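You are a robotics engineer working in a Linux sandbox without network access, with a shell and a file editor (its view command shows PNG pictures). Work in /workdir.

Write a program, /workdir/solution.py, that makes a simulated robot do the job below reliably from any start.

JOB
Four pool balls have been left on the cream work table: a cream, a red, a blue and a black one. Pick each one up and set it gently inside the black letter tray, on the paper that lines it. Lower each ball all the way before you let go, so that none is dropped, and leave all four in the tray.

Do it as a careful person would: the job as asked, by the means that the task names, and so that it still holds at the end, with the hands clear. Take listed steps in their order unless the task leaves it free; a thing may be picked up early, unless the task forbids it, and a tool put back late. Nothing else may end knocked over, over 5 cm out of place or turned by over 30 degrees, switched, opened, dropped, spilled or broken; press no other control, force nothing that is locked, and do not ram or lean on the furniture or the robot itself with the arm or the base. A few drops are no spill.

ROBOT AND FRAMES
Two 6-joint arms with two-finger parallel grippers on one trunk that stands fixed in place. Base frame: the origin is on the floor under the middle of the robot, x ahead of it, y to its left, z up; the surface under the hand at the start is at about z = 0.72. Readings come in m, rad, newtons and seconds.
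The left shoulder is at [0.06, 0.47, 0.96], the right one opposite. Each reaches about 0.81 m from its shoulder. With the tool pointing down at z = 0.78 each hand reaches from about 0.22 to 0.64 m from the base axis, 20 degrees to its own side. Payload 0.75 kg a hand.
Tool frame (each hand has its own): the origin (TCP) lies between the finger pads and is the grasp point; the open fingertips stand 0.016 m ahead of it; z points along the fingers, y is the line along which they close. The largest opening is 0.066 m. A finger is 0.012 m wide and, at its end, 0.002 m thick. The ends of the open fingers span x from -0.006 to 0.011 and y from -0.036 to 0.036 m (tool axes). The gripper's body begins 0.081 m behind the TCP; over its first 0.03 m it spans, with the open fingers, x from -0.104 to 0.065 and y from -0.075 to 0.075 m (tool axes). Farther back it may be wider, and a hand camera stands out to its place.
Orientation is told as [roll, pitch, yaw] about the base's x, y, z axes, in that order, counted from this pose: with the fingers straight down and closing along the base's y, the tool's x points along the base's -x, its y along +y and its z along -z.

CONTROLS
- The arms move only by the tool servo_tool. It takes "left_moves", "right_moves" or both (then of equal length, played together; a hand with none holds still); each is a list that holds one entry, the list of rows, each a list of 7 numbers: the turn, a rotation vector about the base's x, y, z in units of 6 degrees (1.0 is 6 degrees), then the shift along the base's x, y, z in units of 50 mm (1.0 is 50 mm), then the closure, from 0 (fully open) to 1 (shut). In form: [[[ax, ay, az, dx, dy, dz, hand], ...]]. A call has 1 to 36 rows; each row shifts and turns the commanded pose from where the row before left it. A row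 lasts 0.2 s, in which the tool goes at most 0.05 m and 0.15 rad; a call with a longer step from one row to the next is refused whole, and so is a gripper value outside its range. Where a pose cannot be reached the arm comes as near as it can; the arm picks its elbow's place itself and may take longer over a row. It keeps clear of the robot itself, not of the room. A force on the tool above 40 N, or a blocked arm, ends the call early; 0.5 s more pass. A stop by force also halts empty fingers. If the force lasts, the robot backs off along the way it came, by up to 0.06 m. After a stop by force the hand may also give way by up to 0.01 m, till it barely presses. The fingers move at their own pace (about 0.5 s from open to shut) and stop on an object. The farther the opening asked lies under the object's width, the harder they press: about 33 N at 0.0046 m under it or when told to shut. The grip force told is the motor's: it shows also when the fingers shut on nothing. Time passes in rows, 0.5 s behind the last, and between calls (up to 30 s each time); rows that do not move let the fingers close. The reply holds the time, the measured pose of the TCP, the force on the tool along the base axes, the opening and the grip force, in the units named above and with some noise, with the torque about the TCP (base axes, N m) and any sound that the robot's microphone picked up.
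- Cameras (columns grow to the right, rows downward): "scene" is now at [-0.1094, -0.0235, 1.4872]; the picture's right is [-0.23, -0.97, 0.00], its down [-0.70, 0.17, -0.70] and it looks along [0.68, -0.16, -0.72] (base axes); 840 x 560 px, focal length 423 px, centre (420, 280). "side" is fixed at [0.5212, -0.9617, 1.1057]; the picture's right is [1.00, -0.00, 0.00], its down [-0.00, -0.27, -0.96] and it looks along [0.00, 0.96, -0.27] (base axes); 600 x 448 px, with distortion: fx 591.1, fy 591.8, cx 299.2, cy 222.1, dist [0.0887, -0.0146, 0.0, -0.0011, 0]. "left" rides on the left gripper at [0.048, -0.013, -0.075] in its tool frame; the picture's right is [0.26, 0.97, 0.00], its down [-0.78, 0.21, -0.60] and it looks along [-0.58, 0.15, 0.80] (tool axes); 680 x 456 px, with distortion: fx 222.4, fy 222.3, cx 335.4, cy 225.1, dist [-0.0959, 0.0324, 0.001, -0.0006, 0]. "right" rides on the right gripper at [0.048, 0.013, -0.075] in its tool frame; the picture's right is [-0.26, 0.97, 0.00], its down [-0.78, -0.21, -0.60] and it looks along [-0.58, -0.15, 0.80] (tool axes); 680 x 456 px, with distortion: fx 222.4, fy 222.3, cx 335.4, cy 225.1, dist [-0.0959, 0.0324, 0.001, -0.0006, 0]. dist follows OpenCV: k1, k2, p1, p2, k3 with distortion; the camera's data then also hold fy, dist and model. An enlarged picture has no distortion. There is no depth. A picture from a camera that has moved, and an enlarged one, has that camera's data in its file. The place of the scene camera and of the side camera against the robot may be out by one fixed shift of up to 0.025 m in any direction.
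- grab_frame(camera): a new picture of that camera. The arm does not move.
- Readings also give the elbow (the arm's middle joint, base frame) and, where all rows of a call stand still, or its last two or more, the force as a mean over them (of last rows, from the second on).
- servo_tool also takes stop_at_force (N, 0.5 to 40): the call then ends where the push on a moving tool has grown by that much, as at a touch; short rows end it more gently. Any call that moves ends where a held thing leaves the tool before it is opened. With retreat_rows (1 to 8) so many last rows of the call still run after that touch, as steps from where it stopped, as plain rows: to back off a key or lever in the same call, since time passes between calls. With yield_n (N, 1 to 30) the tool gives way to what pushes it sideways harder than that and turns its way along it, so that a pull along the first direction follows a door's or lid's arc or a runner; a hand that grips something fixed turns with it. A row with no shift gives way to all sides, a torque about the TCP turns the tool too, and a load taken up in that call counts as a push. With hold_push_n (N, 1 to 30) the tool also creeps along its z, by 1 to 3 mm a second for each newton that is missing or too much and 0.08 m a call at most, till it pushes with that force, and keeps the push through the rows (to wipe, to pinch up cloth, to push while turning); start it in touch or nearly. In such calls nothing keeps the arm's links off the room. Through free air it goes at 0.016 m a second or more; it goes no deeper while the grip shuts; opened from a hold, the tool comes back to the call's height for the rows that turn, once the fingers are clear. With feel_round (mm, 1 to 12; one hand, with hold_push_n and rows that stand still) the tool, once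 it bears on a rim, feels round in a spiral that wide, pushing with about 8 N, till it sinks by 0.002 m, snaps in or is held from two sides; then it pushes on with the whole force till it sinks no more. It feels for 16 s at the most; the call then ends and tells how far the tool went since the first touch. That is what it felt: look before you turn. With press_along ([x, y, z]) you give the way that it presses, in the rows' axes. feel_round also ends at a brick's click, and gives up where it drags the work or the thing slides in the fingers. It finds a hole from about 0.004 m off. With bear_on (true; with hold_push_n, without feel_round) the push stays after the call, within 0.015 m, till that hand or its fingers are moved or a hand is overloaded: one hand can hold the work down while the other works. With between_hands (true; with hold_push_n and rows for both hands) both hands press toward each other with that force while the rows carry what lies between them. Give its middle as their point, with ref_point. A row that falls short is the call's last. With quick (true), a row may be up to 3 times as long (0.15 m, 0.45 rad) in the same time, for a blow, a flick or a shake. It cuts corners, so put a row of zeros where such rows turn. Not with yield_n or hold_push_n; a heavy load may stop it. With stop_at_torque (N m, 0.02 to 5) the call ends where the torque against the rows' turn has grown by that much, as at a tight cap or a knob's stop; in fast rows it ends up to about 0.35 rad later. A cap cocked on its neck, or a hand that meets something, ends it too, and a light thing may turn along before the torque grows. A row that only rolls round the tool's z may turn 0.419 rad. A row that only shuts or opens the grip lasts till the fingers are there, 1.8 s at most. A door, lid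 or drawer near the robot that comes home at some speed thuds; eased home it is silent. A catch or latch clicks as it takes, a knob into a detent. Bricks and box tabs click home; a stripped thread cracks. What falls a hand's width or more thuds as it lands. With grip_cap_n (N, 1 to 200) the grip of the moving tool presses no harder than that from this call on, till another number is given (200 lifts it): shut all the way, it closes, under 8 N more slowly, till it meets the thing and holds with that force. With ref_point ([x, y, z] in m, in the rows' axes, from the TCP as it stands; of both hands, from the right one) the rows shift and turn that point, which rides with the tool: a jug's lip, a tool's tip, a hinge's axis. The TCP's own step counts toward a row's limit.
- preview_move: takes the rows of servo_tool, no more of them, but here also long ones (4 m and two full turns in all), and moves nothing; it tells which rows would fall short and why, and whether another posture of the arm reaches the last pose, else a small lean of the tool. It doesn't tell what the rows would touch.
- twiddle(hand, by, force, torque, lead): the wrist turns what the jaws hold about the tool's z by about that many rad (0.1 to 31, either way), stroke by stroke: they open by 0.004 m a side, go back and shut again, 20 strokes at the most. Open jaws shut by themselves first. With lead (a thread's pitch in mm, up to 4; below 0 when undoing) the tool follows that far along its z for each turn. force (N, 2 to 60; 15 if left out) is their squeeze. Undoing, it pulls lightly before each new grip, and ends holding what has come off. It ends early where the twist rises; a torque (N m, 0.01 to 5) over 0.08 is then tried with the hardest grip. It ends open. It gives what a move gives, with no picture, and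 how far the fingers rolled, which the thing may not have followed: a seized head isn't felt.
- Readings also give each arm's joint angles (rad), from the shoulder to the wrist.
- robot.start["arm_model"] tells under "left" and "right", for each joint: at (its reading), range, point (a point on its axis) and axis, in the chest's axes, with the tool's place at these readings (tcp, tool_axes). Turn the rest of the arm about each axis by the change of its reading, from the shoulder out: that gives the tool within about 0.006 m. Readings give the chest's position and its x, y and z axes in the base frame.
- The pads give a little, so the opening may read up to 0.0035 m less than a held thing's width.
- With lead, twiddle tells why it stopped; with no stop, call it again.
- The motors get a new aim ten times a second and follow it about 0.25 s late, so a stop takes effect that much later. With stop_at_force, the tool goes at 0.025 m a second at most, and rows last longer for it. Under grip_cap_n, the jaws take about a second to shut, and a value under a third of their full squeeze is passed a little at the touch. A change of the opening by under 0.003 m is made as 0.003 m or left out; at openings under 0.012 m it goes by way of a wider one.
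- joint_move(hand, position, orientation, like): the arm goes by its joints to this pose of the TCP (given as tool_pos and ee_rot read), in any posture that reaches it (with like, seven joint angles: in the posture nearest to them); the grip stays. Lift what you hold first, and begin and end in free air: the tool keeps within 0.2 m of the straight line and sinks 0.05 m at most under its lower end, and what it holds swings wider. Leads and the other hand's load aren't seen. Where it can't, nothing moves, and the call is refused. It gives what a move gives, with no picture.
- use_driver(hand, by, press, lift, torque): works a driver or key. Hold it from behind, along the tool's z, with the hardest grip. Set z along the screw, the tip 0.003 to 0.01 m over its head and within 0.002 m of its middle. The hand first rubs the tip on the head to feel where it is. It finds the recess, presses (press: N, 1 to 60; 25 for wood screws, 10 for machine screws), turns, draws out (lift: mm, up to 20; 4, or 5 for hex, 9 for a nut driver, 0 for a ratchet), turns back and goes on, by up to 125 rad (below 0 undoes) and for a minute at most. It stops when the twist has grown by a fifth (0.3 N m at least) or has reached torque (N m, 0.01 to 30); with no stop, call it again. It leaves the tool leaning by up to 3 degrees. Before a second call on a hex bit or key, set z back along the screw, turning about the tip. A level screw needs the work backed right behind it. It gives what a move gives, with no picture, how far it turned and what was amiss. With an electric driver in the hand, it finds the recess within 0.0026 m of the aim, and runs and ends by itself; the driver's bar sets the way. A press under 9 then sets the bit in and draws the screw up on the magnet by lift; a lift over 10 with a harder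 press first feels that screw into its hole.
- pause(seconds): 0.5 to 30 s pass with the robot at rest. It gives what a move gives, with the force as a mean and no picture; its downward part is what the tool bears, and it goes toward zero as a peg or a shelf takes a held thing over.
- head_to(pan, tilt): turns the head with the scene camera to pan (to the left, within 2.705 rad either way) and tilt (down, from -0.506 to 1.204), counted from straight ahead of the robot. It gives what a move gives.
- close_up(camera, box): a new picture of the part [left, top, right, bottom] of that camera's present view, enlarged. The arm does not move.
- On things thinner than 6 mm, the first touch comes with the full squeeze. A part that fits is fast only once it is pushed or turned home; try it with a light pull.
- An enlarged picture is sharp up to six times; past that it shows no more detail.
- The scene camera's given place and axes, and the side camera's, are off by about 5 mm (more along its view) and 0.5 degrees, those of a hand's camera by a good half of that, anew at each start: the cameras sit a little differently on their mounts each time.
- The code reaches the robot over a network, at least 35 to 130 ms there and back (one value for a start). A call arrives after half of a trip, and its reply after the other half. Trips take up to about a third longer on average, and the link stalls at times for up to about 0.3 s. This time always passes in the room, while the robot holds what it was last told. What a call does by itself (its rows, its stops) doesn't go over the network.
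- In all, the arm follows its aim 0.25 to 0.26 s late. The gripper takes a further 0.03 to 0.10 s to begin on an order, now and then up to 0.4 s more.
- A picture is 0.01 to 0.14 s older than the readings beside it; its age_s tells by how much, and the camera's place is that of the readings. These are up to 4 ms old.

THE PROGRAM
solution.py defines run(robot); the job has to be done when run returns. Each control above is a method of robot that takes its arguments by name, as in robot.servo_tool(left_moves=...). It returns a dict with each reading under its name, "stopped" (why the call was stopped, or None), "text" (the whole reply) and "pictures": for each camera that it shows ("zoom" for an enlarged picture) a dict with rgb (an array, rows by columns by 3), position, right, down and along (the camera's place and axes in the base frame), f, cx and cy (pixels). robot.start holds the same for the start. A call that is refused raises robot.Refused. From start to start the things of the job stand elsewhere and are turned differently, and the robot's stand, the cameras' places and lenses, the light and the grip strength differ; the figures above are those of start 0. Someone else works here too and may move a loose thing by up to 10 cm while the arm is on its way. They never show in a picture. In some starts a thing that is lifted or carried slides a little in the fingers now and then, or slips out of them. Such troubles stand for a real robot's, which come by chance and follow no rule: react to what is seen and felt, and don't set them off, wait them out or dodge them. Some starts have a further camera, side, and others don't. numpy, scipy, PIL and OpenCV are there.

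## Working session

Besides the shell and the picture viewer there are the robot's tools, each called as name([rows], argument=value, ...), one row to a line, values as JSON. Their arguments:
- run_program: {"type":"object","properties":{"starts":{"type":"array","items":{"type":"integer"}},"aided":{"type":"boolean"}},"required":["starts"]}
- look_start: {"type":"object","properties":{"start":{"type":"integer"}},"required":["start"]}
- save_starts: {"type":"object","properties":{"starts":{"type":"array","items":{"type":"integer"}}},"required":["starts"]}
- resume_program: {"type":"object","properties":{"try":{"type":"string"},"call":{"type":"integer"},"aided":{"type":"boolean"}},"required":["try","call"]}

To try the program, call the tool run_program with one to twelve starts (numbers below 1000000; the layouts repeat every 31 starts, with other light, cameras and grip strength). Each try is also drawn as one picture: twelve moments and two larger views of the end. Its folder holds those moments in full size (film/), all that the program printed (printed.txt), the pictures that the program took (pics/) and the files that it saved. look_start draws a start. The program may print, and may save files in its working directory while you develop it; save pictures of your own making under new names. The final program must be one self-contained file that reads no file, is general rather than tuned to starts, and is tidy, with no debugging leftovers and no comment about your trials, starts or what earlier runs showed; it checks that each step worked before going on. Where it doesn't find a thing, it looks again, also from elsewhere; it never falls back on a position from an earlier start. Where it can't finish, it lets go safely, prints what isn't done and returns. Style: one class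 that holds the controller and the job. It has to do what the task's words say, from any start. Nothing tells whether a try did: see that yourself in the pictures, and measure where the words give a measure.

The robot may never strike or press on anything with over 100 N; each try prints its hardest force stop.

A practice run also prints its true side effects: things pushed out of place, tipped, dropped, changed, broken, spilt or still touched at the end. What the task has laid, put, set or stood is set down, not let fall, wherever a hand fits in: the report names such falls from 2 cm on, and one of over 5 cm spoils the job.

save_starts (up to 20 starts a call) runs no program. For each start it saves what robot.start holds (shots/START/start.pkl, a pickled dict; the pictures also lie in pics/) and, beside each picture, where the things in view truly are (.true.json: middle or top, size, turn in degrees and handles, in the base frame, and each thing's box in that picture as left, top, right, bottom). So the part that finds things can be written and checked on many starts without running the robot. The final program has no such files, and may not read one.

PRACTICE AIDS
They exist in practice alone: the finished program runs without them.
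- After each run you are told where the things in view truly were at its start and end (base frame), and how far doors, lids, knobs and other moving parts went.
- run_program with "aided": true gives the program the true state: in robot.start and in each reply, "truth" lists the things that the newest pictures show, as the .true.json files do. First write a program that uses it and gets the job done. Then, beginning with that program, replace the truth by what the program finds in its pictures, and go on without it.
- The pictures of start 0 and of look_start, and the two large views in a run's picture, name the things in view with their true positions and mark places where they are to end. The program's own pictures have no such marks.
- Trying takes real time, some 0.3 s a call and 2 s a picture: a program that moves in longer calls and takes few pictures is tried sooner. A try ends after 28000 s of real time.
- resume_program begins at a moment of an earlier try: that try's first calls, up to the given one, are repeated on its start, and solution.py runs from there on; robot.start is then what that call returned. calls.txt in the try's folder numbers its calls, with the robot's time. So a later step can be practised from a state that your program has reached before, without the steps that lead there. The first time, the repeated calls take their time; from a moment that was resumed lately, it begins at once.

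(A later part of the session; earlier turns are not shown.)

```bash
cd /workdir; cat dev/main.py
```

```text
"""Sets four pool balls gently on the paper in the letter tray.

The head camera finds the tray and the balls. A hand's own camera guides its fingers round a
ball. The ball is then lowered onto a free spot until the arm feels the paper, and let go.
"""
import cv2
import numpy as np
from scipy.spatial.distance import cdist
from scipy.spatial.transform import Rotation

# The things of the job (m).
COLOURS = ("cream", "red", "blue", "black")
RADIUS = 0.0286
TABLE_Z = 0.72
PAPER_Z = TABLE_Z + 0.005
RIM_Z = TABLE_Z + 0.065
TRAY_HALF = np.array([0.1725, 0.1275])
PAPER_HALF = np.array([0.14, 0.108])
GLOSS_PX = 1.2  # a ball's outermost rim mirrors its surroundings, so it looks this much smaller

# The robot. Finger sections and hand boxes are in the left tool's frame.
SIDES = {"left": 1, "right": -1}
UP = np.array([0.0, 0.0, 1.0])
DOWN = np.diag([-1.0, 1.0, -1.0])
OPENING = 0.066
FINGER = np.array([[(x, y, z) for x in xs for y in ys] for z, xs, ys in (
    (0.016, (-0.006, 0.008), (0.0, 0.003)),
    (-0.046, (-0.028, 0.028), (0.0, 0.028)),
    (-0.081, (-0.020, 0.022), (0.0, 0.028)))])
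HAND_BOXES = np.array([[(-0.024, -0.076, -0.108), (0.026, 0.076, -0.081)],
                       [(0.040, -0.026, -0.098), (0.062, 0.000, -0.077)],
                       [(-0.120, -0.026, -0.150), (-0.028, 0.026, -0.103)],
                       [(-0.040, -0.030, -0.220), (0.030, 0.030, -0.105)]])
STAND_X, STAND_Z = 0.18, 0.84
ROW_S = 0.2
ROW_UNITS = np.array([np.radians(6)] * 3 + [0.05] * 3)
MOST_LAG = np.array([0.015, 0.015, 0.025])

# The way of working.
PARK = np.array([0.34, 0.54, 1.0])
HEAD_TILT = 0.87
TRAVEL_Z = 0.87
CARRY_Z = 0.85
GRASP = np.array([0.001, 0.0, -0.001])
ROOM = 0.025
UNREACHABLE = 100


class BallsIntoTray:
    """The controller and the job. A step that fails raises RuntimeError and is tried anew."""

    def __init__(self, robot):
        self.robot = robot
        self.now = robot.start
        self.closure = {hand: 0.0 for hand in SIDES}
        self.command = {hand: self.pose(hand) for hand in SIDES}
        self.arms = {hand: self.measure_arm(hand) for hand in SIDES}
        self.skins = {hand: self.skin(self.hand_parts(hand, OPENING)) for hand in SIDES}
        self.head_shift = np.zeros(3)
        self.aligned = False
        self.tray = None
        self.balls = {}
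        self.lowered = set()
        self.failures = dict.fromkeys(COLOURS, 0)

    # ------------------------------------------------------------------ geometry

    @staticmethod
    def grid(middle, half, step):
        steps = np.broadcast_to(step, len(middle))
        ticks = [m + np.arange(-h, h + 1e-9, s) for m, h, s in zip(middle, half, steps)]
        return np.stack(np.meshgrid(*ticks, indexing="ij"), -1).reshape(-1, len(middle))

    @staticmethod
    def ramp(value, low, high):
        return np.clip((value - low) / (high - low), 0, 1).astype(np.float32)

    @staticmethod
    def border(half, z, count):
        """Points along the two short and then the two long sides of a level rectangle."""
        run = np.linspace(-0.9, 0.9, count)
        ends = [(s * half[0], t * half[1], z) for s in (-1, 1) for t in run]
        return np.array(ends + [(t * half[0], s * half[1], z) for s in (-1, 1) for t in run])

    @staticmethod
    def from_tray(trays, local):
        """Base-frame places of points given in the frame of each tray (x, y, yaw)."""
        x, y, yaw = np.moveaxis(np.asarray(trays, np.float32)[..., None, :], -1, 0)
        u, v, z = np.float32(local).T
        cos, sin = np.cos(yaw), np.sin(yaw)
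        return np.stack(np.broadcast_arrays(x + cos * u - sin * v, y + sin * u + cos * v, z), -1)

    @staticmethod
    def into_tray(trays, points):
        """The places (along, across) of base-frame points in a tray's frame."""
        x, y, yaw = np.moveaxis(np.asarray(trays), -1, 0)
        dx, dy = points[..., 0] - x, points[..., 1] - y
        cos, sin = np.cos(yaw), np.sin(yaw)
        return np.stack([cos * dx + sin * dy, cos * dy - sin * dx], -1)

    def in_tray(self, ball):
        return bool(np.all(np.abs(self.into_tray(self.tray, ball)) < TRAY_HALF))

    def on_paper(self, ball):
        return bool(np.all(np.abs(self.into_tray(self.tray, ball)) < PAPER_HALF - 0.006))

    @staticmethod
    def tool_axes(heading, lean):
        """Tool axes with level jaws and the fingers leant from the vertical toward a heading."""
        angles = np.stack(np.broadcast_arrays(-lean, heading), -1)
        turns = Rotation.from_euler("yz", angles.reshape(-1, 2)).as_matrix()
        return turns.reshape(angles.shape[:-1] + (3, 3)) @ DOWN

    @staticmethod
    def hand_parts(hand, opening):
        """Convex parts of a hand, fingers first, each as eight corners in the tool frame."""
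        fingers = [(FINGER[k:k + 2].reshape(-1, 3) + [0, opening / 2, 0]) * [1, side, 1]
                   for side in (1, -1) for k in (0, 1)]
        boxes = [[(x, y, z) for z in box[:, 2] for x in box[:, 0] for y in box[:, 1]]
                 for box in HAND_BOXES]
        return np.array(fingers + boxes) * [1, SIDES[hand], 1]

    @staticmethod
    def skin(parts):
        """Points along those edges of a hand's parts that can come near the work."""
        edges = [(part[a], part[b]) for part in parts
                 for a in range(8) for b in range(a) if a ^ b in (1, 2, 4)]
        points = [np.linspace(a, b, int(np.linalg.norm(a - b) / 0.015) + 2) for a, b in edges]
        points = np.unique(np.vstack(points).round(3), axis=0)
        return points[points[:, 2] > -0.1].astype(np.float32)

    def measure_arm(self, hand):
        """Shoulder, link lengths and the upper arm's lowest slope, from the robot's own model."""
        model = self.robot.start["arm_model"][hand]
        shoulder, elbow, wrist = np.array(model["point"])[[1, 3, 5]]
        upper = elbow - shoulder
        slope = np.arctan2(upper[2], upper @ np.cross(model["axis"][1], UP))
        return {"shoulder": self.now["chest position"] + shoulder @ self.now["chest axes"],
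                "upper": np.linalg.norm(upper),
                "fore": np.linalg.norm(wrist - elbow),
                "tool": np.linalg.norm(model["tcp"] - wrist),
                "lowest": slope - (model["range"][1][1] - model["at"][1])}

    # ------------------------------------------------------------------ pictures

    @staticmethod
    def project(pic, points):
        """Pixel places of points; those behind the camera land outside the picture."""
        offsets = np.asarray(points, np.float32) - np.float32(pic["position"])
        axes = np.float32([pic["right"], pic["down"], pic["along"]])
        x, y, z = np.moveaxis(offsets @ axes.T, -1, 0)
        z = np.maximum(z, 1e-3)
        x, y = np.clip(x / z, -4, 4), np.clip(y / z, -4, 4)
        if pic.get("dist") is not None:
            k1, k2, p1, p2, k3 = map(float, pic["dist"])
            r2 = x * x + y * y
            gain = 1 + r2 * (k1 + r2 * (k2 + r2 * k3))
            x, y = (x * gain + 2 * p1 * x * y + p2 * (r2 + 2 * x * x),
                    y * gain + p1 * (r2 + 2 * y * y) + 2 * p2 * x * y)
        return np.stack([pic["cx"] - 0.5 + pic["f"] * x,
                         pic["cy"] - 0.5 + pic.get("fy", pic["f"]) * y], -1).astype(np.float32)

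    @staticmethod
    def sample(image, pixels):
        """Values of a one-channel image at pixel places; zero outside it."""
        flat = pixels.reshape(-1, 2)
        padded = np.zeros((-(-len(flat) // 1024) * 1024, 2), np.float32)
        padded[:len(flat)] = flat
        values = cv2.remap(image, padded.reshape(-1, 1024, 2), None, cv2.INTER_LINEAR)
        return values.ravel()[:len(flat)].reshape(pixels.shape[:-1])

    @staticmethod
    def to_level(pic, points, z):
        """Where the camera's rays through the points meet the level z."""
        rays = points - pic["position"]
        return pic["position"] + rays * (z - pic["position"][2]) / rays[..., 2:]

    def read_colours(self, pic):
        """The picture with maps of what each pixel looks like, the lit table taken as white."""
        rgb = cv2.GaussianBlur(pic["rgb"].astype(np.float32), (0, 0), 0.8)
        coarse = rgb[::4, ::4]
        lit = coarse[coarse.min(2) >= np.percentile(coarse.min(2), 80)]
        r, g, b = np.moveaxis(rgb / np.maximum(np.median(lit, 0), 1), -1, 0) + 0.03
        value = np.maximum(np.maximum(r, g), b)
        warm = np.log(r / b)
        red = self.ramp((r - g) / (r + g + 0.06), 0.12, 0.35)
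        blue = self.ramp((b - r) / (b + r + 0.06), 0.12, 0.35)
        light = self.ramp(value, 0.18, 0.32)
        plain = (1 - red) * (1 - blue)
        like = {"cream": np.clip(warm / 0.1, 0, 2.5) * light * plain, "red": red, "blue": blue,
                "black": np.clip(np.log(0.55 / value) / 0.6, 0, 3) * plain}
        edge = {"cream": 3 * np.clip(warm, -0.2, 0.35) * light, "red": r - g, "blue": b - r,
                "black": -np.sqrt(value)}
        paper = self.ramp(value, 0.35, 0.55) * self.ramp(warm, 0.06, -0.04) * plain
        return dict(pic, like=like, edge=edge, value=value, paper=paper, open=np.ones_like(r))

    def hide(self, pic, parts, margin):
        """Marks the pixels that these convex parts of the robot may cover."""
        for part in parts:
            pixels = np.clip(self.project(pic, part), -4000, 4000).astype(np.int32)
            cv2.fillConvexPoly(pic["open"], cv2.convexHull(pixels), 0.0)
        pic["open"] = cv2.erode(pic["open"], np.ones((2 * margin + 1,) * 2, np.uint8))

    def hand_picture(self, hand, hide_fingers=True):
        pic = self.read_colours(self.robot.grab_frame(camera=hand)["pictures"][hand])
        if hide_fingers:
            position, axes = self.pose(hand)
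            fingers = self.hand_parts(hand, self.now[f"{hand}_grip_width"])[:4]
            self.hide(pic, position + fingers @ axes.T, 3)
        return pic

    def head_picture(self):
        """The head camera's view, enlarged to the table, with the arms marked as hiding it."""
        lens = self.robot.start["pictures"]["scene"]
        middle = np.array([lens["cx"], lens["cy"]])
        half = middle * min(0.8 * lens["f"] / lens["cx"], 0.95)
        box = [int(v) for v in (*(middle - half), *(middle + half))]
        pic = self.read_colours(self.robot.close_up(camera="scene", box=box)["pictures"]["zoom"])
        pic["position"] = pic["position"] + self.head_shift
        cube = self.grid([0, 0, 0], [0.035] * 3, 0.07)
        parts = []
        for hand, arm in self.arms.items():
            position, axes = self.pose(hand)
            wrist = position - arm["tool"] * axes[:, 2]
            parts += [np.vstack([cube + self.now[f"{hand}_elbow"], cube + end])
                      for end in (arm["shoulder"], wrist)]
            parts += list(position + self.hand_parts(hand, self.now[f"{hand}_grip_width"]) @ axes.T)
            if self.holding(hand):
                parts.append(position + 0.7 * cube)
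        self.hide(pic, parts, 5)
        return pic

    # ------------------------------------------------------------------ finding balls

    @staticmethod
    def rings(pic, centres, sizes, count):
        """Points on rings round balls as the camera sees them; size 1 is the silhouette."""
        ray = np.float32(centres - pic["position"])
        reach = np.linalg.norm(ray, axis=-1, keepdims=True)
        u = np.cross(np.float32(pic["down"]), ray)
        u /= np.linalg.norm(u, axis=-1, keepdims=True)
        v = np.cross(ray / reach, u)
        turn = np.linspace(0, 2 * np.pi, count, endpoint=False, dtype=np.float32)[:, None]
        spokes = np.cos(turn) * u[..., None, :] + np.sin(turn) * v[..., None, :]
        spokes *= (RADIUS / np.sqrt(np.maximum(1 - (RADIUS / reach) ** 2, 0.1)))[..., None]
        return (np.float32(centres)[..., None, None, :]
                + spokes[..., None, :] * np.float32(sizes)[:, None])

    def ball_scores(self, pic, colour, centres):
        """How well a ball of this colour at each of the centres explains the picture, 0 to 1."""
        pixels = self.project(pic, self.rings(pic, centres, [0.35, 0.8, 1.2], 24))
        like, seen = self.sample(pic["like"][colour], pixels), self.sample(pic["open"], pixels)
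        core = np.minimum(like[..., :2], 1) * seen[..., :2]
        filled = core.sum((-1, -2)) / (seen[..., :2].sum((-1, -2)) + 1e-3)
        rim = seen[..., 1] * seen[..., 2]
        step = (np.clip(like[..., 1] - like[..., 2], 0, 1) * rim).sum(-1)
        return filled * step / np.maximum(rim.sum(-1), 12)

    def edge_rays(self, pic, colour, centre, span, count):
        """Rays to where the ball's colour ends, sought on spokes near a guessed silhouette."""
        points = self.rings(pic, centre, np.linspace(1 - span, 1 + span, 41), count)
        pixels = self.project(pic, points)
        step_px = np.linalg.norm(pixels[:, 1] - pixels[:, 0], axis=1).mean() + 1e-3
        profile = cv2.GaussianBlur(self.sample(pic["edge"][colour], pixels), (0, 1),
                                   float(np.clip(0.7 / step_px, 0.6, 8)))
        seen = cv2.erode(self.sample(pic["open"], pixels), np.ones((1, 7), np.uint8)) > 0.99
        fall = -np.gradient(profile, axis=1) * seen / step_px
        spokes, at = np.arange(count), fall[:, 1:-1].argmax(1) + 1
        before, peak, after = (fall[spokes, at + k] for k in (-1, 0, 1))
        good = (peak > 0.01) & (np.minimum(before, after) > 0) & (peak >= np.maximum(before, after))
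        part = 0.5 * (before - after) / np.minimum(before - 2 * peak + after, -1e-6)
        edge = points[spokes, at] + part[:, None] * (points[:, 1] - points[:, 0])
        rays = (edge - pic["position"])[good]
        return rays / np.linalg.norm(rays, axis=1, keepdims=True)

    def fit_ball(self, pic, colour, centre):
        """Fits a cone to the silhouette; gives the ball's centre and the share of it that fits."""
        count, rng = 72, np.random.default_rng(0)

        def misses(cones, rays):
            norm = np.linalg.norm(cones, axis=-1, keepdims=True)
            return np.abs(np.arccos(np.clip(cones @ rays.T / norm, -1, 1))
                          - np.arccos(np.minimum(1 / norm, 1)))

        for span in (0.35, 0.15):
            rays = self.edge_rays(pic, colour, centre, span, count)
            if len(rays) < count / 4:
                return centre, 0.0
            slack = max(0.7 / pic["f"], 0.015 * RADIUS / np.linalg.norm(centre - pic["position"]))
            triples = np.argsort(rng.random((150, len(rays))), axis=1)[:, :3]
            cones = np.linalg.pinv(rays[triples]).sum(-1)
            cone = cones[np.minimum(misses(cones, rays), slack).sum(1).argmin()]
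            for _ in range(3):
                fits = misses(cone, rays) < 1.5 * slack
                if fits.sum() < count / 6:
                    return centre, 0.0
                cone = np.linalg.lstsq(rays[fits], np.ones(fits.sum()), rcond=None)[0]
            norm = np.linalg.norm(cone)
            angle = np.arccos(min(1 / norm, 1)) + GLOSS_PX / pic["f"]
< truncated lines 301-490 >
...], leans[best]], -1), costs[best]

    def plan_grasp(self, colour):
        """The (cost, hand, aim) of the best way to take a ball."""
        ball, plans = self.balls[colour], []
        for hand, arm in self.arms.items():
            aims, costs = self.best_aims(hand, ball[None], self.others(colour))
            plans.append((costs[0] + np.linalg.norm(ball - arm["shoulder"]), hand, aims[0]))
        return min(plans, key=lambda plan: plan[0])

    def plan_spot(self, hand, colour):
        """A spot on the paper and an aim for the held ball that leave room for those to come."""
        local = self.grid([0, 0, PAPER_Z + RADIUS], [0.105, 0.075, 0], 0.015)
        spots = self.from_tray(self.tray, local).astype(float)
        placed = [ball for ball in self.others(colour) if self.in_tray(ball)]
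        hands = [hand] + [self.plan_grasp(name)[1] for name, ball in self.balls.items()
                          if name != colour and not self.in_tray(ball)]

        def crowding(points):
            gaps = cdist(spots, np.reshape(points, (-1, 3)))
            return (np.maximum(0.115 - gaps, 0) / 0.04) ** 2 + UNREACHABLE * (gaps < 0.072)

        brink = 30 * np.maximum(0.05 - (PAPER_HALF - np.abs(local[:, :2])), 0).sum(1)
        aims, far, alone, blocked = {}, {}, {}, {}
        for name in set(hands):
            aims[name], costs = self.best_aims(name, spots, self.others(colour))
            far[name] = np.linalg.norm(spots - self.arms[name]["shoulder"], axis=1)
            alone[name] = costs + brink + 5 * far[name] + crowding(placed).sum(1)
            axes = self.tool_axes(*aims[name].T)
            skins = spots[:, None] + self.skins[name] @ np.swapaxes(axes, 1, 2)
            blocked[name] = self.tightness(np.array([cdist(s, spots).min(0) for s in skins]) - RADIUS)
        together = {}
        for a in aims:
            for b in aims:
                # A hand fills its farther spot first, so only that ball can be in its way.
                share = far[a][:, None] <= far[a] if a == b else 0.5
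                together[a, b] = blocked[a] * share + (blocked[b] * share).T + crowding(spots)

        def options(k, chosen, among):
            return alone[hands[k]] + sum(together[hands[k], hands[j]][:, chosen[j]]
                                         for j in among if j != k)

        plans, order = [], range(len(hands))
        for chosen in np.random.default_rng(0).integers(len(spots), size=(200, len(hands))).tolist():
            for k in list(order) * 4:
                chosen[k] = options(k, chosen, order).argmin()
            plans.append((sum(options(k, chosen, range(k))[chosen[k]] for k in order), chosen))
        own = [i for name, i in zip(hands, min(plans)[1])
               if name == hand and alone[hand][i] < UNREACHABLE]
        if not own:
            raise RuntimeError(f"the {hand} hand reaches no free spot in the tray")
        best = max(own, key=lambda i: far[hand][i])
        return spots[best], aims[hand][best]

    # ------------------------------------------------------------------ moving

    def pose(self, hand):
        return (np.array(self.now[f"{hand}_tool_pos"]),
                Rotation.from_euler("xyz", self.now[f"{hand}_ee_rot"]).as_matrix() @ DOWN)

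    def holding(self, hand):
        return self.closure[hand] > 0.5 and self.now[f"{hand}_grip_width"] > 1.5 * RADIUS

    def turn_head(self, pan, tilt):
        if np.abs(np.subtract(self.now["head pan, tilt"], (pan, tilt))).max() > 0.02:
            self.now = self.robot.head_to(pan=pan, tilt=tilt)

    def servo(self, hand, steps):
        """Plays steps of (turn, shift) in rad and m, keeping track of the commanded pose."""
        held = self.holding(hand) and np.any(steps)
        for first in range(0, len(steps), 36):
            some = steps[first:first + 36]
            rows = [[*map(float, step / ROW_UNITS), self.closure[hand]] for step in some]
            self.now = self.robot.servo_tool(**{f"{hand}_moves": [rows]})
            position, axes = self.command[hand]
            for turn in Rotation.from_rotvec(some[:, :3]).as_matrix():
                axes = turn @ axes
            self.command[hand] = (position + some[:, 3:].sum(0), axes)
            if self.now["stopped"]:
                self.command[hand] = self.pose(hand)
                raise RuntimeError(f"the {hand} arm was stopped: {self.now['stopped']}")
            if held and not self.holding(hand):
                raise RuntimeError(f"the ball has left the {hand} hand")

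    def travel(self, hand, target, aim=None, speed=0.2):
        """Goes along an eased straight line, turning to the aim (heading, lean) if one is given."""
        measured = self.pose(hand)[0]
        start, axes = self.command[hand]
        start = measured + np.clip(start - measured, -MOST_LAG, MOST_LAG)
        self.command[hand] = (start, axes)
        radial = np.arctan2(*(start - self.arms[hand]["shoulder"])[1::-1])
        swing = (np.arctan2(-axes[0, 1], axes[1, 1]) - radial + np.pi) % (2 * np.pi) - np.pi
        first = np.array([radial + swing, np.arctan2(-axes[2, 0], -axes[2, 2])])
        turn = np.zeros(2) if aim is None else aim - first
        skew = Rotation.from_matrix(self.tool_axes(*first) @ axes.T).as_rotvec()
        count = int(np.ceil(1.5 * max(np.linalg.norm(target - start) / (speed * ROW_S),
                                      (np.linalg.norm(turn) + np.linalg.norm(skew)) / 0.12, 0.1)))
        done = np.linspace(0, 1, count + 1)[:, None]
        done = done * done * (3 - 2 * done)
        path = (Rotation.from_rotvec((done - 1) * skew)
                * Rotation.from_matrix(self.tool_axes(*(first + done * turn).T)))
        self.servo(hand, np.hstack([(path[1:] * path[:-1].inv()).as_rotvec(),
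                                    np.diff(done, axis=0) * (target - start)]))
        if np.linalg.norm(self.pose(hand)[0] - target) > 0.045:
            self.command[hand] = self.pose(hand)
            raise RuntimeError(f"the {hand} arm fell short of its aim")

    def nudge(self, hand, target, axes):
        """Adds to the command what the measured pose lacks, which takes up the joints' lag."""
        position, present = self.pose(hand)
        error = np.append(Rotation.from_matrix(axes @ present.T).as_rotvec(), target - position)
        count = int(max(np.linalg.norm(error[:3]) / 0.05, np.linalg.norm(error[3:]) / 0.008)) + 1
        self.servo(hand, np.tile(error / count, (count, 1)))

    def creep(self, hand, shift):
        """Follows a straight line in short steps, so that sticking joints cannot bend it."""
        start, axes = self.pose(hand)
        length = np.linalg.norm(shift)
        for _ in range(int(length / 0.004) + 15):
            done = (self.pose(hand)[0] - start) @ shift / length
            if done > length - 0.002:
                return
            self.nudge(hand, start + shift * min((max(done, 0) + 0.004) / length, 1), axes)
        raise RuntimeError(f"the {hand} arm does not get on")

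    def set_grip(self, hand, closure):
        self.closure[hand] = closure
        self.servo(hand, np.zeros((3, 6)))

    def rise(self, hand, height):
        """Goes straight up, carefully as long as the fingers are down among the balls."""
        low = PAPER_Z + RADIUS + 0.022 - self.pose(hand)[0][2]
        if low > 0.004:
            self.creep(hand, UP * low)
        position = self.pose(hand)[0]
        if position[2] < height - 0.02:
            self.travel(hand, np.append(position[:2], height), speed=0.08)

    def park(self, hand):
        target = PARK * [1, SIDES[hand], 1]
        if np.linalg.norm(self.pose(hand)[0] - target) > 0.045:
            self.rise(hand, TRAVEL_Z)
            self.travel(hand, target, np.zeros(2))

    # ------------------------------------------------------------------ the job

    def hover(self, colour):
        """Brings a hand over the ball; gives the hand and where its camera shows the ball."""
        _, hand, aim = self.plan_grasp(colour)
        for _ in range(4):
            planned, along = self.balls[colour], self.tool_axes(*aim)[:, 2]
            self.travel(hand, planned + along * (TRAVEL_Z - planned[2]) / along[2], aim)
            seen = colour in self.survey()
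            ball = self.sight(hand, colour, self.balls[colour], 0.14)
            if ball is None:
                raise RuntimeError(f"the {hand} camera does not show the {colour} ball")
            offset = (ball - self.balls[colour]) * [1, 1, 0]
            if not self.aligned and seen and np.linalg.norm(offset) < 0.06:
                self.realign(offset)
            elif not seen or np.linalg.norm(offset) > 0.03:
                seen, self.balls[colour] = False, self.balls[colour] + offset
            aims, costs = self.best_aims(hand, self.balls[colour][None], self.others(colour))
            points = self.balls[colour] + self.skins[hand] @ self.tool_axes(*aim).T
            fits = (self.reach_margin(hand, self.balls[colour], self.tool_axes(*aim)) > 0.02
                    and self.clearance(points, self.others(colour)) > 0.6 * ROOM)
            if (np.linalg.norm(self.balls[colour] - planned) < 0.025
                    and (fits or np.allclose(aim, aims[0], atol=0.09))):
                return hand, ball, seen
            aim = aims[0]
        raise RuntimeError(f"the {colour} ball does not stay put")

    def close_in(self, hand, colour, ball):
        """Steps along the fingers until the ball lies between the pads; gives the ball's place."""
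        axes = self.pose(hand)[1]
        for standoff, slack, tries in ((0.07, [0.01, 0.01, 0.015], 2), (0.04, [0.003, 0.0015, 0.005], 6),
                                       (0.02, [0.003, 0.002, 0.005], 3), (0.0, [0.002, 0.002, 0.003], 5)):
            for left in range(tries, -1, -1):
                error = (ball - self.pose(hand)[0]) @ self.pose(hand)[1] - GRASP - UP * standoff
                if np.all(np.abs(error) < np.multiply(slack, 1 if left else 2)):
                    break
                if not left:
                    raise RuntimeError(f"the {hand} hand does not settle over the {colour} ball")
                self.nudge(hand, ball - axes @ (GRASP + UP * standoff), axes)
                before, ball = ball, self.sight(hand, colour, ball, 0.024)
                if ball is None or np.linalg.norm(ball - before) > 0.02:
                    raise RuntimeError(f"the {colour} ball is no longer where it was")
        return ball

    def held_offset(self, hand, colour):
        """Where the ball sits in the hand, in the tool frame."""
        position, axes = self.pose(hand)
        ball = self.sight(hand, colour, position + axes @ GRASP, 0.012)
        return GRASP if ball is None else (ball - position) @ axes

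    def pick(self, colour):
        """Takes the ball and lifts it; gives the hand and the height at which it read the floor."""
        hand, first, seen = self.hover(colour)
        ball = self.close_in(hand, colour, first)
        if seen and np.linalg.norm((ball - first)[:2]) < 0.025:
            self.realign(ball - self.balls[colour])
            self.aligned = True
        self.set_grip(hand, 1.0)
        if not self.holding(hand) or abs(self.held_offset(hand, colour)[0]) > 0.007:
            self.let_go(hand)
            raise RuntimeError(f"the {colour} ball is not squarely in the fingers")
        self.lowered.discard(colour)
        self.rise(hand, CARRY_Z + 0.005)
        return hand, ball[2] - self.balls[colour][2]

    def touch_down(self, hand, colour, spot):
        """Lowers the held ball onto a spot until the arm stalls and feels it bear."""
        offset = self.held_offset(hand, colour)
        axes = self.command[hand][1]
        rest = spot - axes @ offset
        self.travel(hand, rest + UP * 0.04, speed=0.06)
        self.nudge(hand, rest + UP * 0.024, axes)
        heights, forces = [], []
        for _ in range(40):
            heights.append(self.pose(hand)[0][2] - rest[2])
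            forces.append(self.now[f"{hand}_ft_force"][2])
            if len(heights) > 4 and heights[-3] - heights[-1] < 0.0012:
                moving = [f for f, drop in zip(forces[1:], -np.diff(heights)) if drop > 0.001]
                if moving and np.mean(forces[-2:]) > np.median(moving[-5:]) + 2.5:
                    if heights[-1] > 0.014:
                        raise RuntimeError("the hand met something above the spot")
                    return
            if heights[-1] < -0.025:
                break
            self.servo(hand, np.array([[0, 0, 0, 0, 0, -0.002]]))
        raise RuntimeError("the ball found no support")

    def let_go(self, hand):
        """Opens in two stages, so that the pads do not flick the ball."""
        self.set_grip(hand, 0.08)
        self.set_grip(hand, 0.0)

    def place(self, hand, colour, sag):
        """Carries the ball over a free spot, makes sure that the spot is still good, sets it down."""
        self.survey(held=colour)
        for _ in range(4):
            spot, aim = self.plan_spot(hand, colour)
            local = self.into_tray(self.tray, spot)
            self.travel(hand, np.append(spot[:2], CARRY_Z + 0.005), aim, speed=0.1)
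            self.survey(held=colour)
            if self.spot_holds(spot, local, colour):
                self.touch_down(hand, colour, spot + UP * sag)
                self.let_go(hand)
                self.lowered.add(colour)
                return
        raise RuntimeError("the tray does not stay put")

    def spot_holds(self, spot, local, colour):
        drift = np.abs(self.into_tray(self.tray, spot)) - np.abs(local)
        return (np.abs(drift).max() < 0.012
                and all(np.linalg.norm(ball - spot) > 0.068 for ball in self.others(colour)))

    def recover(self, colour):
        for hand in SIDES:
            if self.holding(hand):
                self.rise(hand, CARRY_Z)
                self.travel(hand, np.append(self.balls[colour][:2], CARRY_Z), speed=0.1)
                self.touch_down(hand, colour, self.balls[colour])
            if self.closure[hand]:
                self.let_go(hand)

    def work(self):
        for _ in range(20):
            self.look_round()
            todo = [colour for colour in self.balls
                    if not self.finished(colour) and self.failures[colour] < 5]
            if not todo:
                break
            colour = min(todo, key=lambda name: self.plan_grasp(name)[0] + 3 * self.failures[name])
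            try:
                hand, sag = self.pick(colour)
                self.place(hand, colour, sag)
            except (RuntimeError, self.robot.Refused) as trouble:
                print(f"Trying again: {trouble}.")
                self.failures[colour] += 1
                self.recover(colour)
        left = [colour for colour in COLOURS if not self.finished(colour)]
        print(f"Not done: {', '.join(left)}." if left else "All four balls lie on the paper.")


def run(robot):
    BallsIntoTray(robot).work()
```

```bash
cd /workdir; cat dev/wrap.py; cat dev/mk.sh; ls runs runs/005_start3
```

```text
import pickle
def fmt(x):
    if isinstance(x,(np.ndarray,tuple,list)): return '['+' '.join(fmt(y) for y in x)+']'
    if isinstance(x,(float,np.floating)): return '%.1f'%x if abs(x)>=2 else '%.2f'%x
    return str(x)
class Dev(BallsIntoTray):
    LOG=[]; phase=''
    def note(self,*a): print('%.0f'%self.now['time_s'],*map(fmt,a))
    def keep(self,pic,**k):
        p={a:b for a,b in pic.items() if a not in('like','edge','value','paper','open','rgb')}
        p['rgb']=cv2.imencode('.png',pic['rgb'])[1]; p['mask']=cv2.imencode('.png',(pic['open']*255).astype(np.uint8))[1]
        self.LOG.append(dict(pic=p,t=self.now['time_s'],**k))
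    def hand_picture(self,hand,hide_fingers=True):
        self.last=super().hand_picture(hand,hide_fingers); return self.last
    def head_picture(self):
        self.last=super().head_picture(); return self.last
    def fit_ball(self,pic,colour,centre):
        c,s=super().fit_ball(pic,colour,centre); self.fits.append((c,s)); return c,s
    def find_ball(self,pic,colour,centres,least):
        self.fits=[]; b=super().find_ball(pic,colour,centres,least)
        self.q=None if b is None else (float(self.ball_scores(pic,colour,b[None])[0]),[s for c,s in self.fits if c is b][0])
        self.qs[colour]=self.q
        return b
    qs={}
    def sight(self,hand,colour,expected,spread):
        b=super().sight(hand,colour,expected,spread); p,R=self.pose(hand)
        self.keep(self.last,kind='sight',hand=hand,colour=colour,expected=expected,spread=spread,ball=b,pose=(p,R),width=self.now[hand+'_grip_width'])
        if b is None: self.note('  sight',colour,'NONE')
        else: self.note('  sight',colour,(b-p)@R*1000,'at',b*1000,self.q,'lag',(self.command[hand][0]-p)*1000)
        return b
    def survey(self,held=None):
        s=super().survey(held)
        self.keep(self.last,kind='survey',held=held,seen=s,tray=self.tray,balls=dict(self.balls))
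        if self.tray is not None: self.note('survey',self.tray*[1000,1000,57.3],float(self.tray_scores(self.last,self.tray[None],0.006)[0]),'' if 'tray' in s else 'NOTRAY',*[(c,self.balls[c][:2]*1000,*self.qs[c]) if c in s else c+'?' for c in COLOURS if c!=held])
        return s
    def realign(self,o): self.note('  realign',o*1000); super().realign(o)
    def pick(self,c):
        co,h,a=self.plan_grasp(c); self.note('PICK',c,h,np.degrees(a),co)
        return super().pick(c)
    def plan_spot(self,hand,colour):
        s,a=super().plan_spot(hand,colour)
        self.note('SPOT',colour,s*1000,np.degrees(a),'room',1000*self.clearance(s+self.skins[hand]@self.tool_axes(*a).T,self.others(colour))); return s,a
    def servo(self,hand,steps):
        try: super().servo(hand,steps)
        finally:
            self.trace.append((self.pose(hand)[0]*1000,self.now[hand+'_ft_force'][2],self.now[hand+'_grip_width']*1000))
            extra=[l for l in self.now['text'].split('\n') if not l.startswith(('time_s','left_','right_','chest','head','left joints','right joints'))]
            if extra: self.note('  TEXT',extra)
    trace=[]
    def touch_down(self,hand,colour,spot):
        self.trace=[]
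        try: return super().touch_down(hand,colour,spot)
        finally: self.note('  down',' '.join('%.1f/%.1f'%(p[2]-spot[2]*1000,f) for p,f,w in self.trace),'xy',self.trace[-1][0][:2] if self.trace else '')
    def creep(self,hand,shift):
        self.trace=[]; p0,R=self.pose(hand)
        try: super().creep(hand,shift)
        finally: self.note('  creep',' '.join('%.0f,%.0f,%.0f'%((p-p0*1000)@R[:,0],(p-p0*1000)@R[:,1],p[2]-p0[2]*1000) for p,f,w in self.trace))
    def set_grip(self,hand,c):
        super().set_grip(hand,c)
        if c>0.5: self.note('  grip',self.now[hand+'_grip_width']*1000,self.now[hand+'_gripper_force'])
def run(robot):
    job=Dev(robot)
    try: job.work()
    finally: pickle.dump(job.LOG,open('log.pkl','wb'))
    L=open
#!/bin/bash
cd /workdir
if [ "$1" = final ]; then cp dev/main.py solution.py; else
python3 - <<'P'
m=open('/workdir/dev/main.py').read(); w=open('/workdir/dev/wrap.py').read()
w=w.replace("def note(self,*a): print('%.0f'%self.now['time_s'],*map(fmt,a))","def note(self,*a): print('%.0f'%self.now['time_s'],*map(fmt,a),file=OUT,flush=True)")
open('/workdir/solution.py','w').write(m+"\nOUT=open('notes.txt','w')\n"+w)
P
fi
python3 -m py_compile solution.py
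runs:
002_start0
003_start0
003_start12
003_start14
003_start15
003_start16
003_start17
003_start19
003_start2
003_start3
003_start5
003_start6
003_start9
004_start1
005_start1
005_start3

runs/005_start3:
calls.txt
film
film.png
log.pkl
notes.txt
pics
printed.txt
solution.py
```

```bash
cd /workdir; sed -n 298,495p dev/main.py
```

```text
            norm = np.linalg.norm(cone)
            angle = np.arccos(min(1 / norm, 1)) + GLOSS_PX / pic["f"]
            centre = pic["position"] + cone / norm * RADIUS / np.sin(angle)
        return centre, fits.sum() / count

    def find_ball(self, pic, colour, centres, least_share):
        """The centre of the ball of this colour near one of the given centres, or None."""
        like = cv2.blur(np.minimum(pic["like"][colour], 1) * pic["open"], (15, 15))
        centres = centres[self.sample(like, self.project(pic, centres)) > 0.15]
        if not len(centres):
            return None
        scores = self.ball_scores(pic, colour, centres)
        best, best_merit = None, 0.0
        for _ in range(8):
            guess = centres[scores.argmax()]
            if scores.max() < max(0.2, best_merit):
                break
            scores = np.where(np.linalg.norm(centres - guess, axis=1) < RADIUS / 2, 0, scores)
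            centre, share = self.fit_ball(pic, colour, guess)
            found, guessed = np.linalg.norm([centre, guess] - pic["position"], axis=1)
            if share >= least_share and 0.82 < found / guessed < 1.2:
                score = self.ball_scores(pic, colour, centre[None])[0]
                if score > 0.35 and score * share > best_merit:
                    best, best_merit = centre, score * share
        return best

    def sight(self, hand, colour, expected, spread):
        """Where the hand's camera shows the ball, within spread of where it is expected."""
        before_fingers = np.linalg.norm(expected - self.pose(hand)[0]) < 0.05
        pic = self.hand_picture(hand, hide_fingers=colour == "black" or not before_fingers)
        return self.find_ball(pic, colour, self.grid(expected, [spread, spread, 0], 0.004), 0.35)

    # ------------------------------------------------------------------ finding the tray

    def tray_scores(self, pic, trays, inset):
        """How well trays (x, y, yaw) explain a picture: a light sheet within black walls."""
        count = 5 if inset > 0.008 else 14
        mouth = TRAY_HALF - 0.003
        borders = ((PAPER_HALF - inset, PAPER_Z), (PAPER_HALF + inset, PAPER_Z),
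                   (mouth - inset, RIM_Z), (mouth + inset, RIM_Z),
                   (PAPER_HALF / 2, PAPER_Z), (TRAY_HALF, RIM_Z - 0.008))
        points = self.from_tray(trays, np.vstack([self.border(*b, count) for b in borders]))
        points = points.reshape(len(trays), len(borders), -1, 3)
        pixels = self.project(pic, points)
        value, seen = self.sample(pic["value"], pixels), self.sample(pic["open"], pixels)

        def within(border, half, z):
            local = self.into_tray(trays[:, None], self.to_level(pic, points[:, border], z))
            return self.ramp((half - np.abs(local)).min(-1), 0.0, 0.006)

        def mean(values, weights):
            return (values * weights).sum(-1) / (weights.sum(-1) + 0.1 * count)

        inner, outer = np.hstack([value[:, 0], value[:, 2]]), np.hstack([value[:, 1], value[:, 3]])
        edges = mean(np.clip((inner - outer) / (0.6 * inner + 0.05), -0.3, 1),
                     np.hstack([seen[:, 0] * seen[:, 1] * within(1, mouth, RIM_Z),
                                seen[:, 2] * seen[:, 3] * within(3, PAPER_HALF, PAPER_Z)]))
        paper = mean(self.sample(pic["paper"], pixels[:, 4]), seen[:, 4])
        walls = mean(self.ramp(value[:, 5, 2 * count:], 0.7, 0.4), seen[:, 5, 2 * count:])
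        return (2 * edges + paper + walls) / 4

    def find_tray(self, pic):
        """The tray's (x, y, yaw), or None."""
        trays = self.grid([0.52, 0.0, 0.0], [0.26, 0.33, np.pi / 2], [0.015, 0.015, np.pi / 20])
        scores = np.hstack([self.tray_scores(pic, some, 0.011) for some in np.array_split(trays, 8)])
        found = []
        for _ in range(3):
            tray = trays[scores.argmax()]
            scores = np.where(np.abs(trays - tray) @ [1, 1, 0.1] < 0.05, -1, scores)
            for step, inset in ((0.005, 0.007), (0.002, 0.004), (0.001, 0.002)):
                near = self.grid(tray, [3 * step, 3 * step, 18 * step], [step, step, 6 * step])
                tray = near[self.tray_scores(pic, near, inset).argmax()]
            found.append((self.tray_scores(pic, tray[None], 0.006)[0], tuple(tray)))
        score, tray = max(found)
        return np.array(tray) if score > 0.65 else None

    def head_lift(self, pic, tray):
        """How much higher the camera is than told, from the size at which it shows the paper."""
        sight = np.append(tray[:2], PAPER_Z) - pic["position"]
        lifts = np.arange(-0.04, 0.0401, 0.004)
        near = self.grid(tray, [0.004, 0.004, 0.012], [0.001, 0.001, 0.006])
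        views = [dict(pic, position=pic["position"] + lift * sight / sight[2]) for lift in lifts]
        scores = np.array([self.tray_scores(view, near, 0.0015).max() for view in views])
        return np.average(lifts, weights=np.maximum(scores - scores.max() + 0.02, 0))

    # ------------------------------------------------------------------ keeping track

    def note_ball(self, pic, colour, least_share=0.5):
        """Seeks a ball all over the table and notes its place; tells whether it was seen."""
        centres = self.grid([0.6, 0, TABLE_Z + RADIUS], [0.42, 0.85, 0], 0.005)
        ball = self.find_ball(pic, colour, centres, least_share)
        if ball is None:
            return False
        inside = self.in_tray(self.to_level(pic, ball, PAPER_Z + RADIUS))
        self.balls[colour] = self.to_level(pic, ball, RADIUS + (PAPER_Z if inside else TABLE_Z))
        return True

    def survey(self, held=None):
        """Updates the tray and the balls from the head camera; gives the names of those seen."""
        pic = self.head_picture()
        tray = self.find_tray(pic)
        if tray is not None and self.tray is None:
            self.head_shift[2] = self.head_lift(pic, tray)
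            pic["position"] = pic["position"] + self.head_shift
            tray = self.find_tray(pic)
        if tray is not None:
            self.tray = tray
        if self.tray is None:
            return set()
        seen = {colour for colour in COLOURS if colour != held and self.note_ball(pic, colour)}
        return seen if tray is None else seen | {"tray"}

    def look_round(self):
        """Finds everything anew, the arms out of the way; what is missed is sought elsewhere."""
        for hand in SIDES:
            self.park(hand)
        self.balls, seen = {}, set()
        for pan, tilt in ((0, 0), (0.4, 0.05), (-0.4, 0.05), (0, -0.15)):
            self.turn_head(pan, HEAD_TILT + tilt)
            seen |= self.survey()
            if len(seen) > len(COLOURS):
                break
        self.turn_head(0, HEAD_TILT)
        if "tray" not in seen:
            raise RuntimeError("the tray is not to be seen")
        for hand, side in SIDES.items():
            for x, y, heading in ((0.28, 0.25, -0.5), (0.5, 0.2, -0.3), (0.42, 0.02, -0.9),
                                  (0.5, 0.55, 0.2)):
                missing = [colour for colour in COLOURS if colour not in self.balls]
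                if missing:
                    self.travel(hand, np.array([x, side * y, 0.97]), (side * heading, 0.25))
                    pic = self.hand_picture(hand)
                    for colour in missing:
                        self.note_ball(pic, colour)
            self.park(hand)

    def realign(self, offset):
        """Shifts all that the head camera finds so that it agrees with what a hand has found."""
        offset = offset * [1, 1, 0]
        self.head_shift += offset
        self.tray = self.tray + offset
        self.balls = {colour: ball + offset for colour, ball in self.balls.items()}

    def others(self, colour):
        return [ball for name, ball in self.balls.items() if name != colour]

    def finished(self, colour):
        return colour in self.lowered and colour in self.balls and self.on_paper(self.balls[colour])

    # ------------------------------------------------------------------ planning

    def reach_margin(self, hand, places, axes):
        """The angle by which the shoulder and the elbow stay short of their ends."""
        arm = self.arms[hand]
        wrist = places - arm["tool"] * axes[..., 2] - arm["shoulder"]
        length = np.linalg.norm(wrist, axis=-1)
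        cosine = (arm["upper"] ** 2 + length ** 2 - arm["fore"] ** 2) / (2 * arm["upper"] * length)
        bend = np.arccos(np.clip(cosine, -1, 1))
        margin = np.minimum(np.arcsin(wrist[..., 2] / length) + bend - arm["lowest"], bend - 0.12)
        return np.where(np.hypot(wrist[..., 0], wrist[..., 1]) > 0.16, margin, -1)

    def clearance(self, points, balls):
        """The least distance of each set of points from the tray's walls, the stand and balls."""
        over = np.abs(self.into_tray(np.float32(self.tray), points)) - np.float32(TRAY_HALF)
        beside = np.linalg.norm(np.maximum(over, 0), axis=-1) - np.minimum(over.max(-1), 0)
        gaps = np.hypot(beside, np.maximum(points[..., 2] - RIM_Z, 0))
        gaps = np.minimum(gaps, np.maximum(points[..., 0] - STAND_X, points[..., 2] - STAND_Z))
        for ball in balls:
            gaps = np.minimum(gaps, np.linalg.norm(points - np.float32(ball), axis=-1) - RADIUS)
        return gaps.min(-1)

    @staticmethod
    def tightness(room):
        return 10 * (np.maximum(ROOM - room, 0) / ROOM) ** 2

    def best_aims(self, hand, places, balls):
        """For each place the cheapest aim (heading, lean) and its cost, by reach and by room."""
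        radial = places - self.arms[hand]["shoulder"]
        swings = np.radians(np.arange(-100, 101, 10))
        leans = np.radians(np.arange(0, 51, 2.5))
        headings = np.arctan2(radial[:, 1], radial[:, 0])[:, None] + swings
        margins = self.reach_margin(hand, places[:, None, None],
                                    self.tool_axes(headings[..., None], leans))
        costs = (2 * leans ** 2 + 20 * np.maximum(0.06 - margins, 0)
                 + UNREACHABLE * (margins < 0) * (1 - margins))
        leans, costs = leans[costs.argmin(-1)], costs.min(-1) + 0.5 * np.abs(swings)
        axes = np.float32(self.tool_axes(headings, leans))
        points = np.float32(places)[:, None, None] + self.skins[hand] @ np.swapaxes(axes, -1, -2)
        costs += self.tightness(np.min([self.clearance(points - back * axes[..., None, :, 2], balls)
                                        for back in (0.0, 0.025)], axis=0))
        best = np.arange(len(places)), costs.argmin(-1)
        return np.stack([headings[best], leans[best]], -1), costs[best]

    def plan_grasp(self, colour):
        """The (cost, hand, aim) of the best way to take a ball."""
        ball, plans = self.balls[colour], []
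        for hand, arm in self.arms.items():
            aims, costs = self.best_aims(hand, ball[None], self.others(colour))
```

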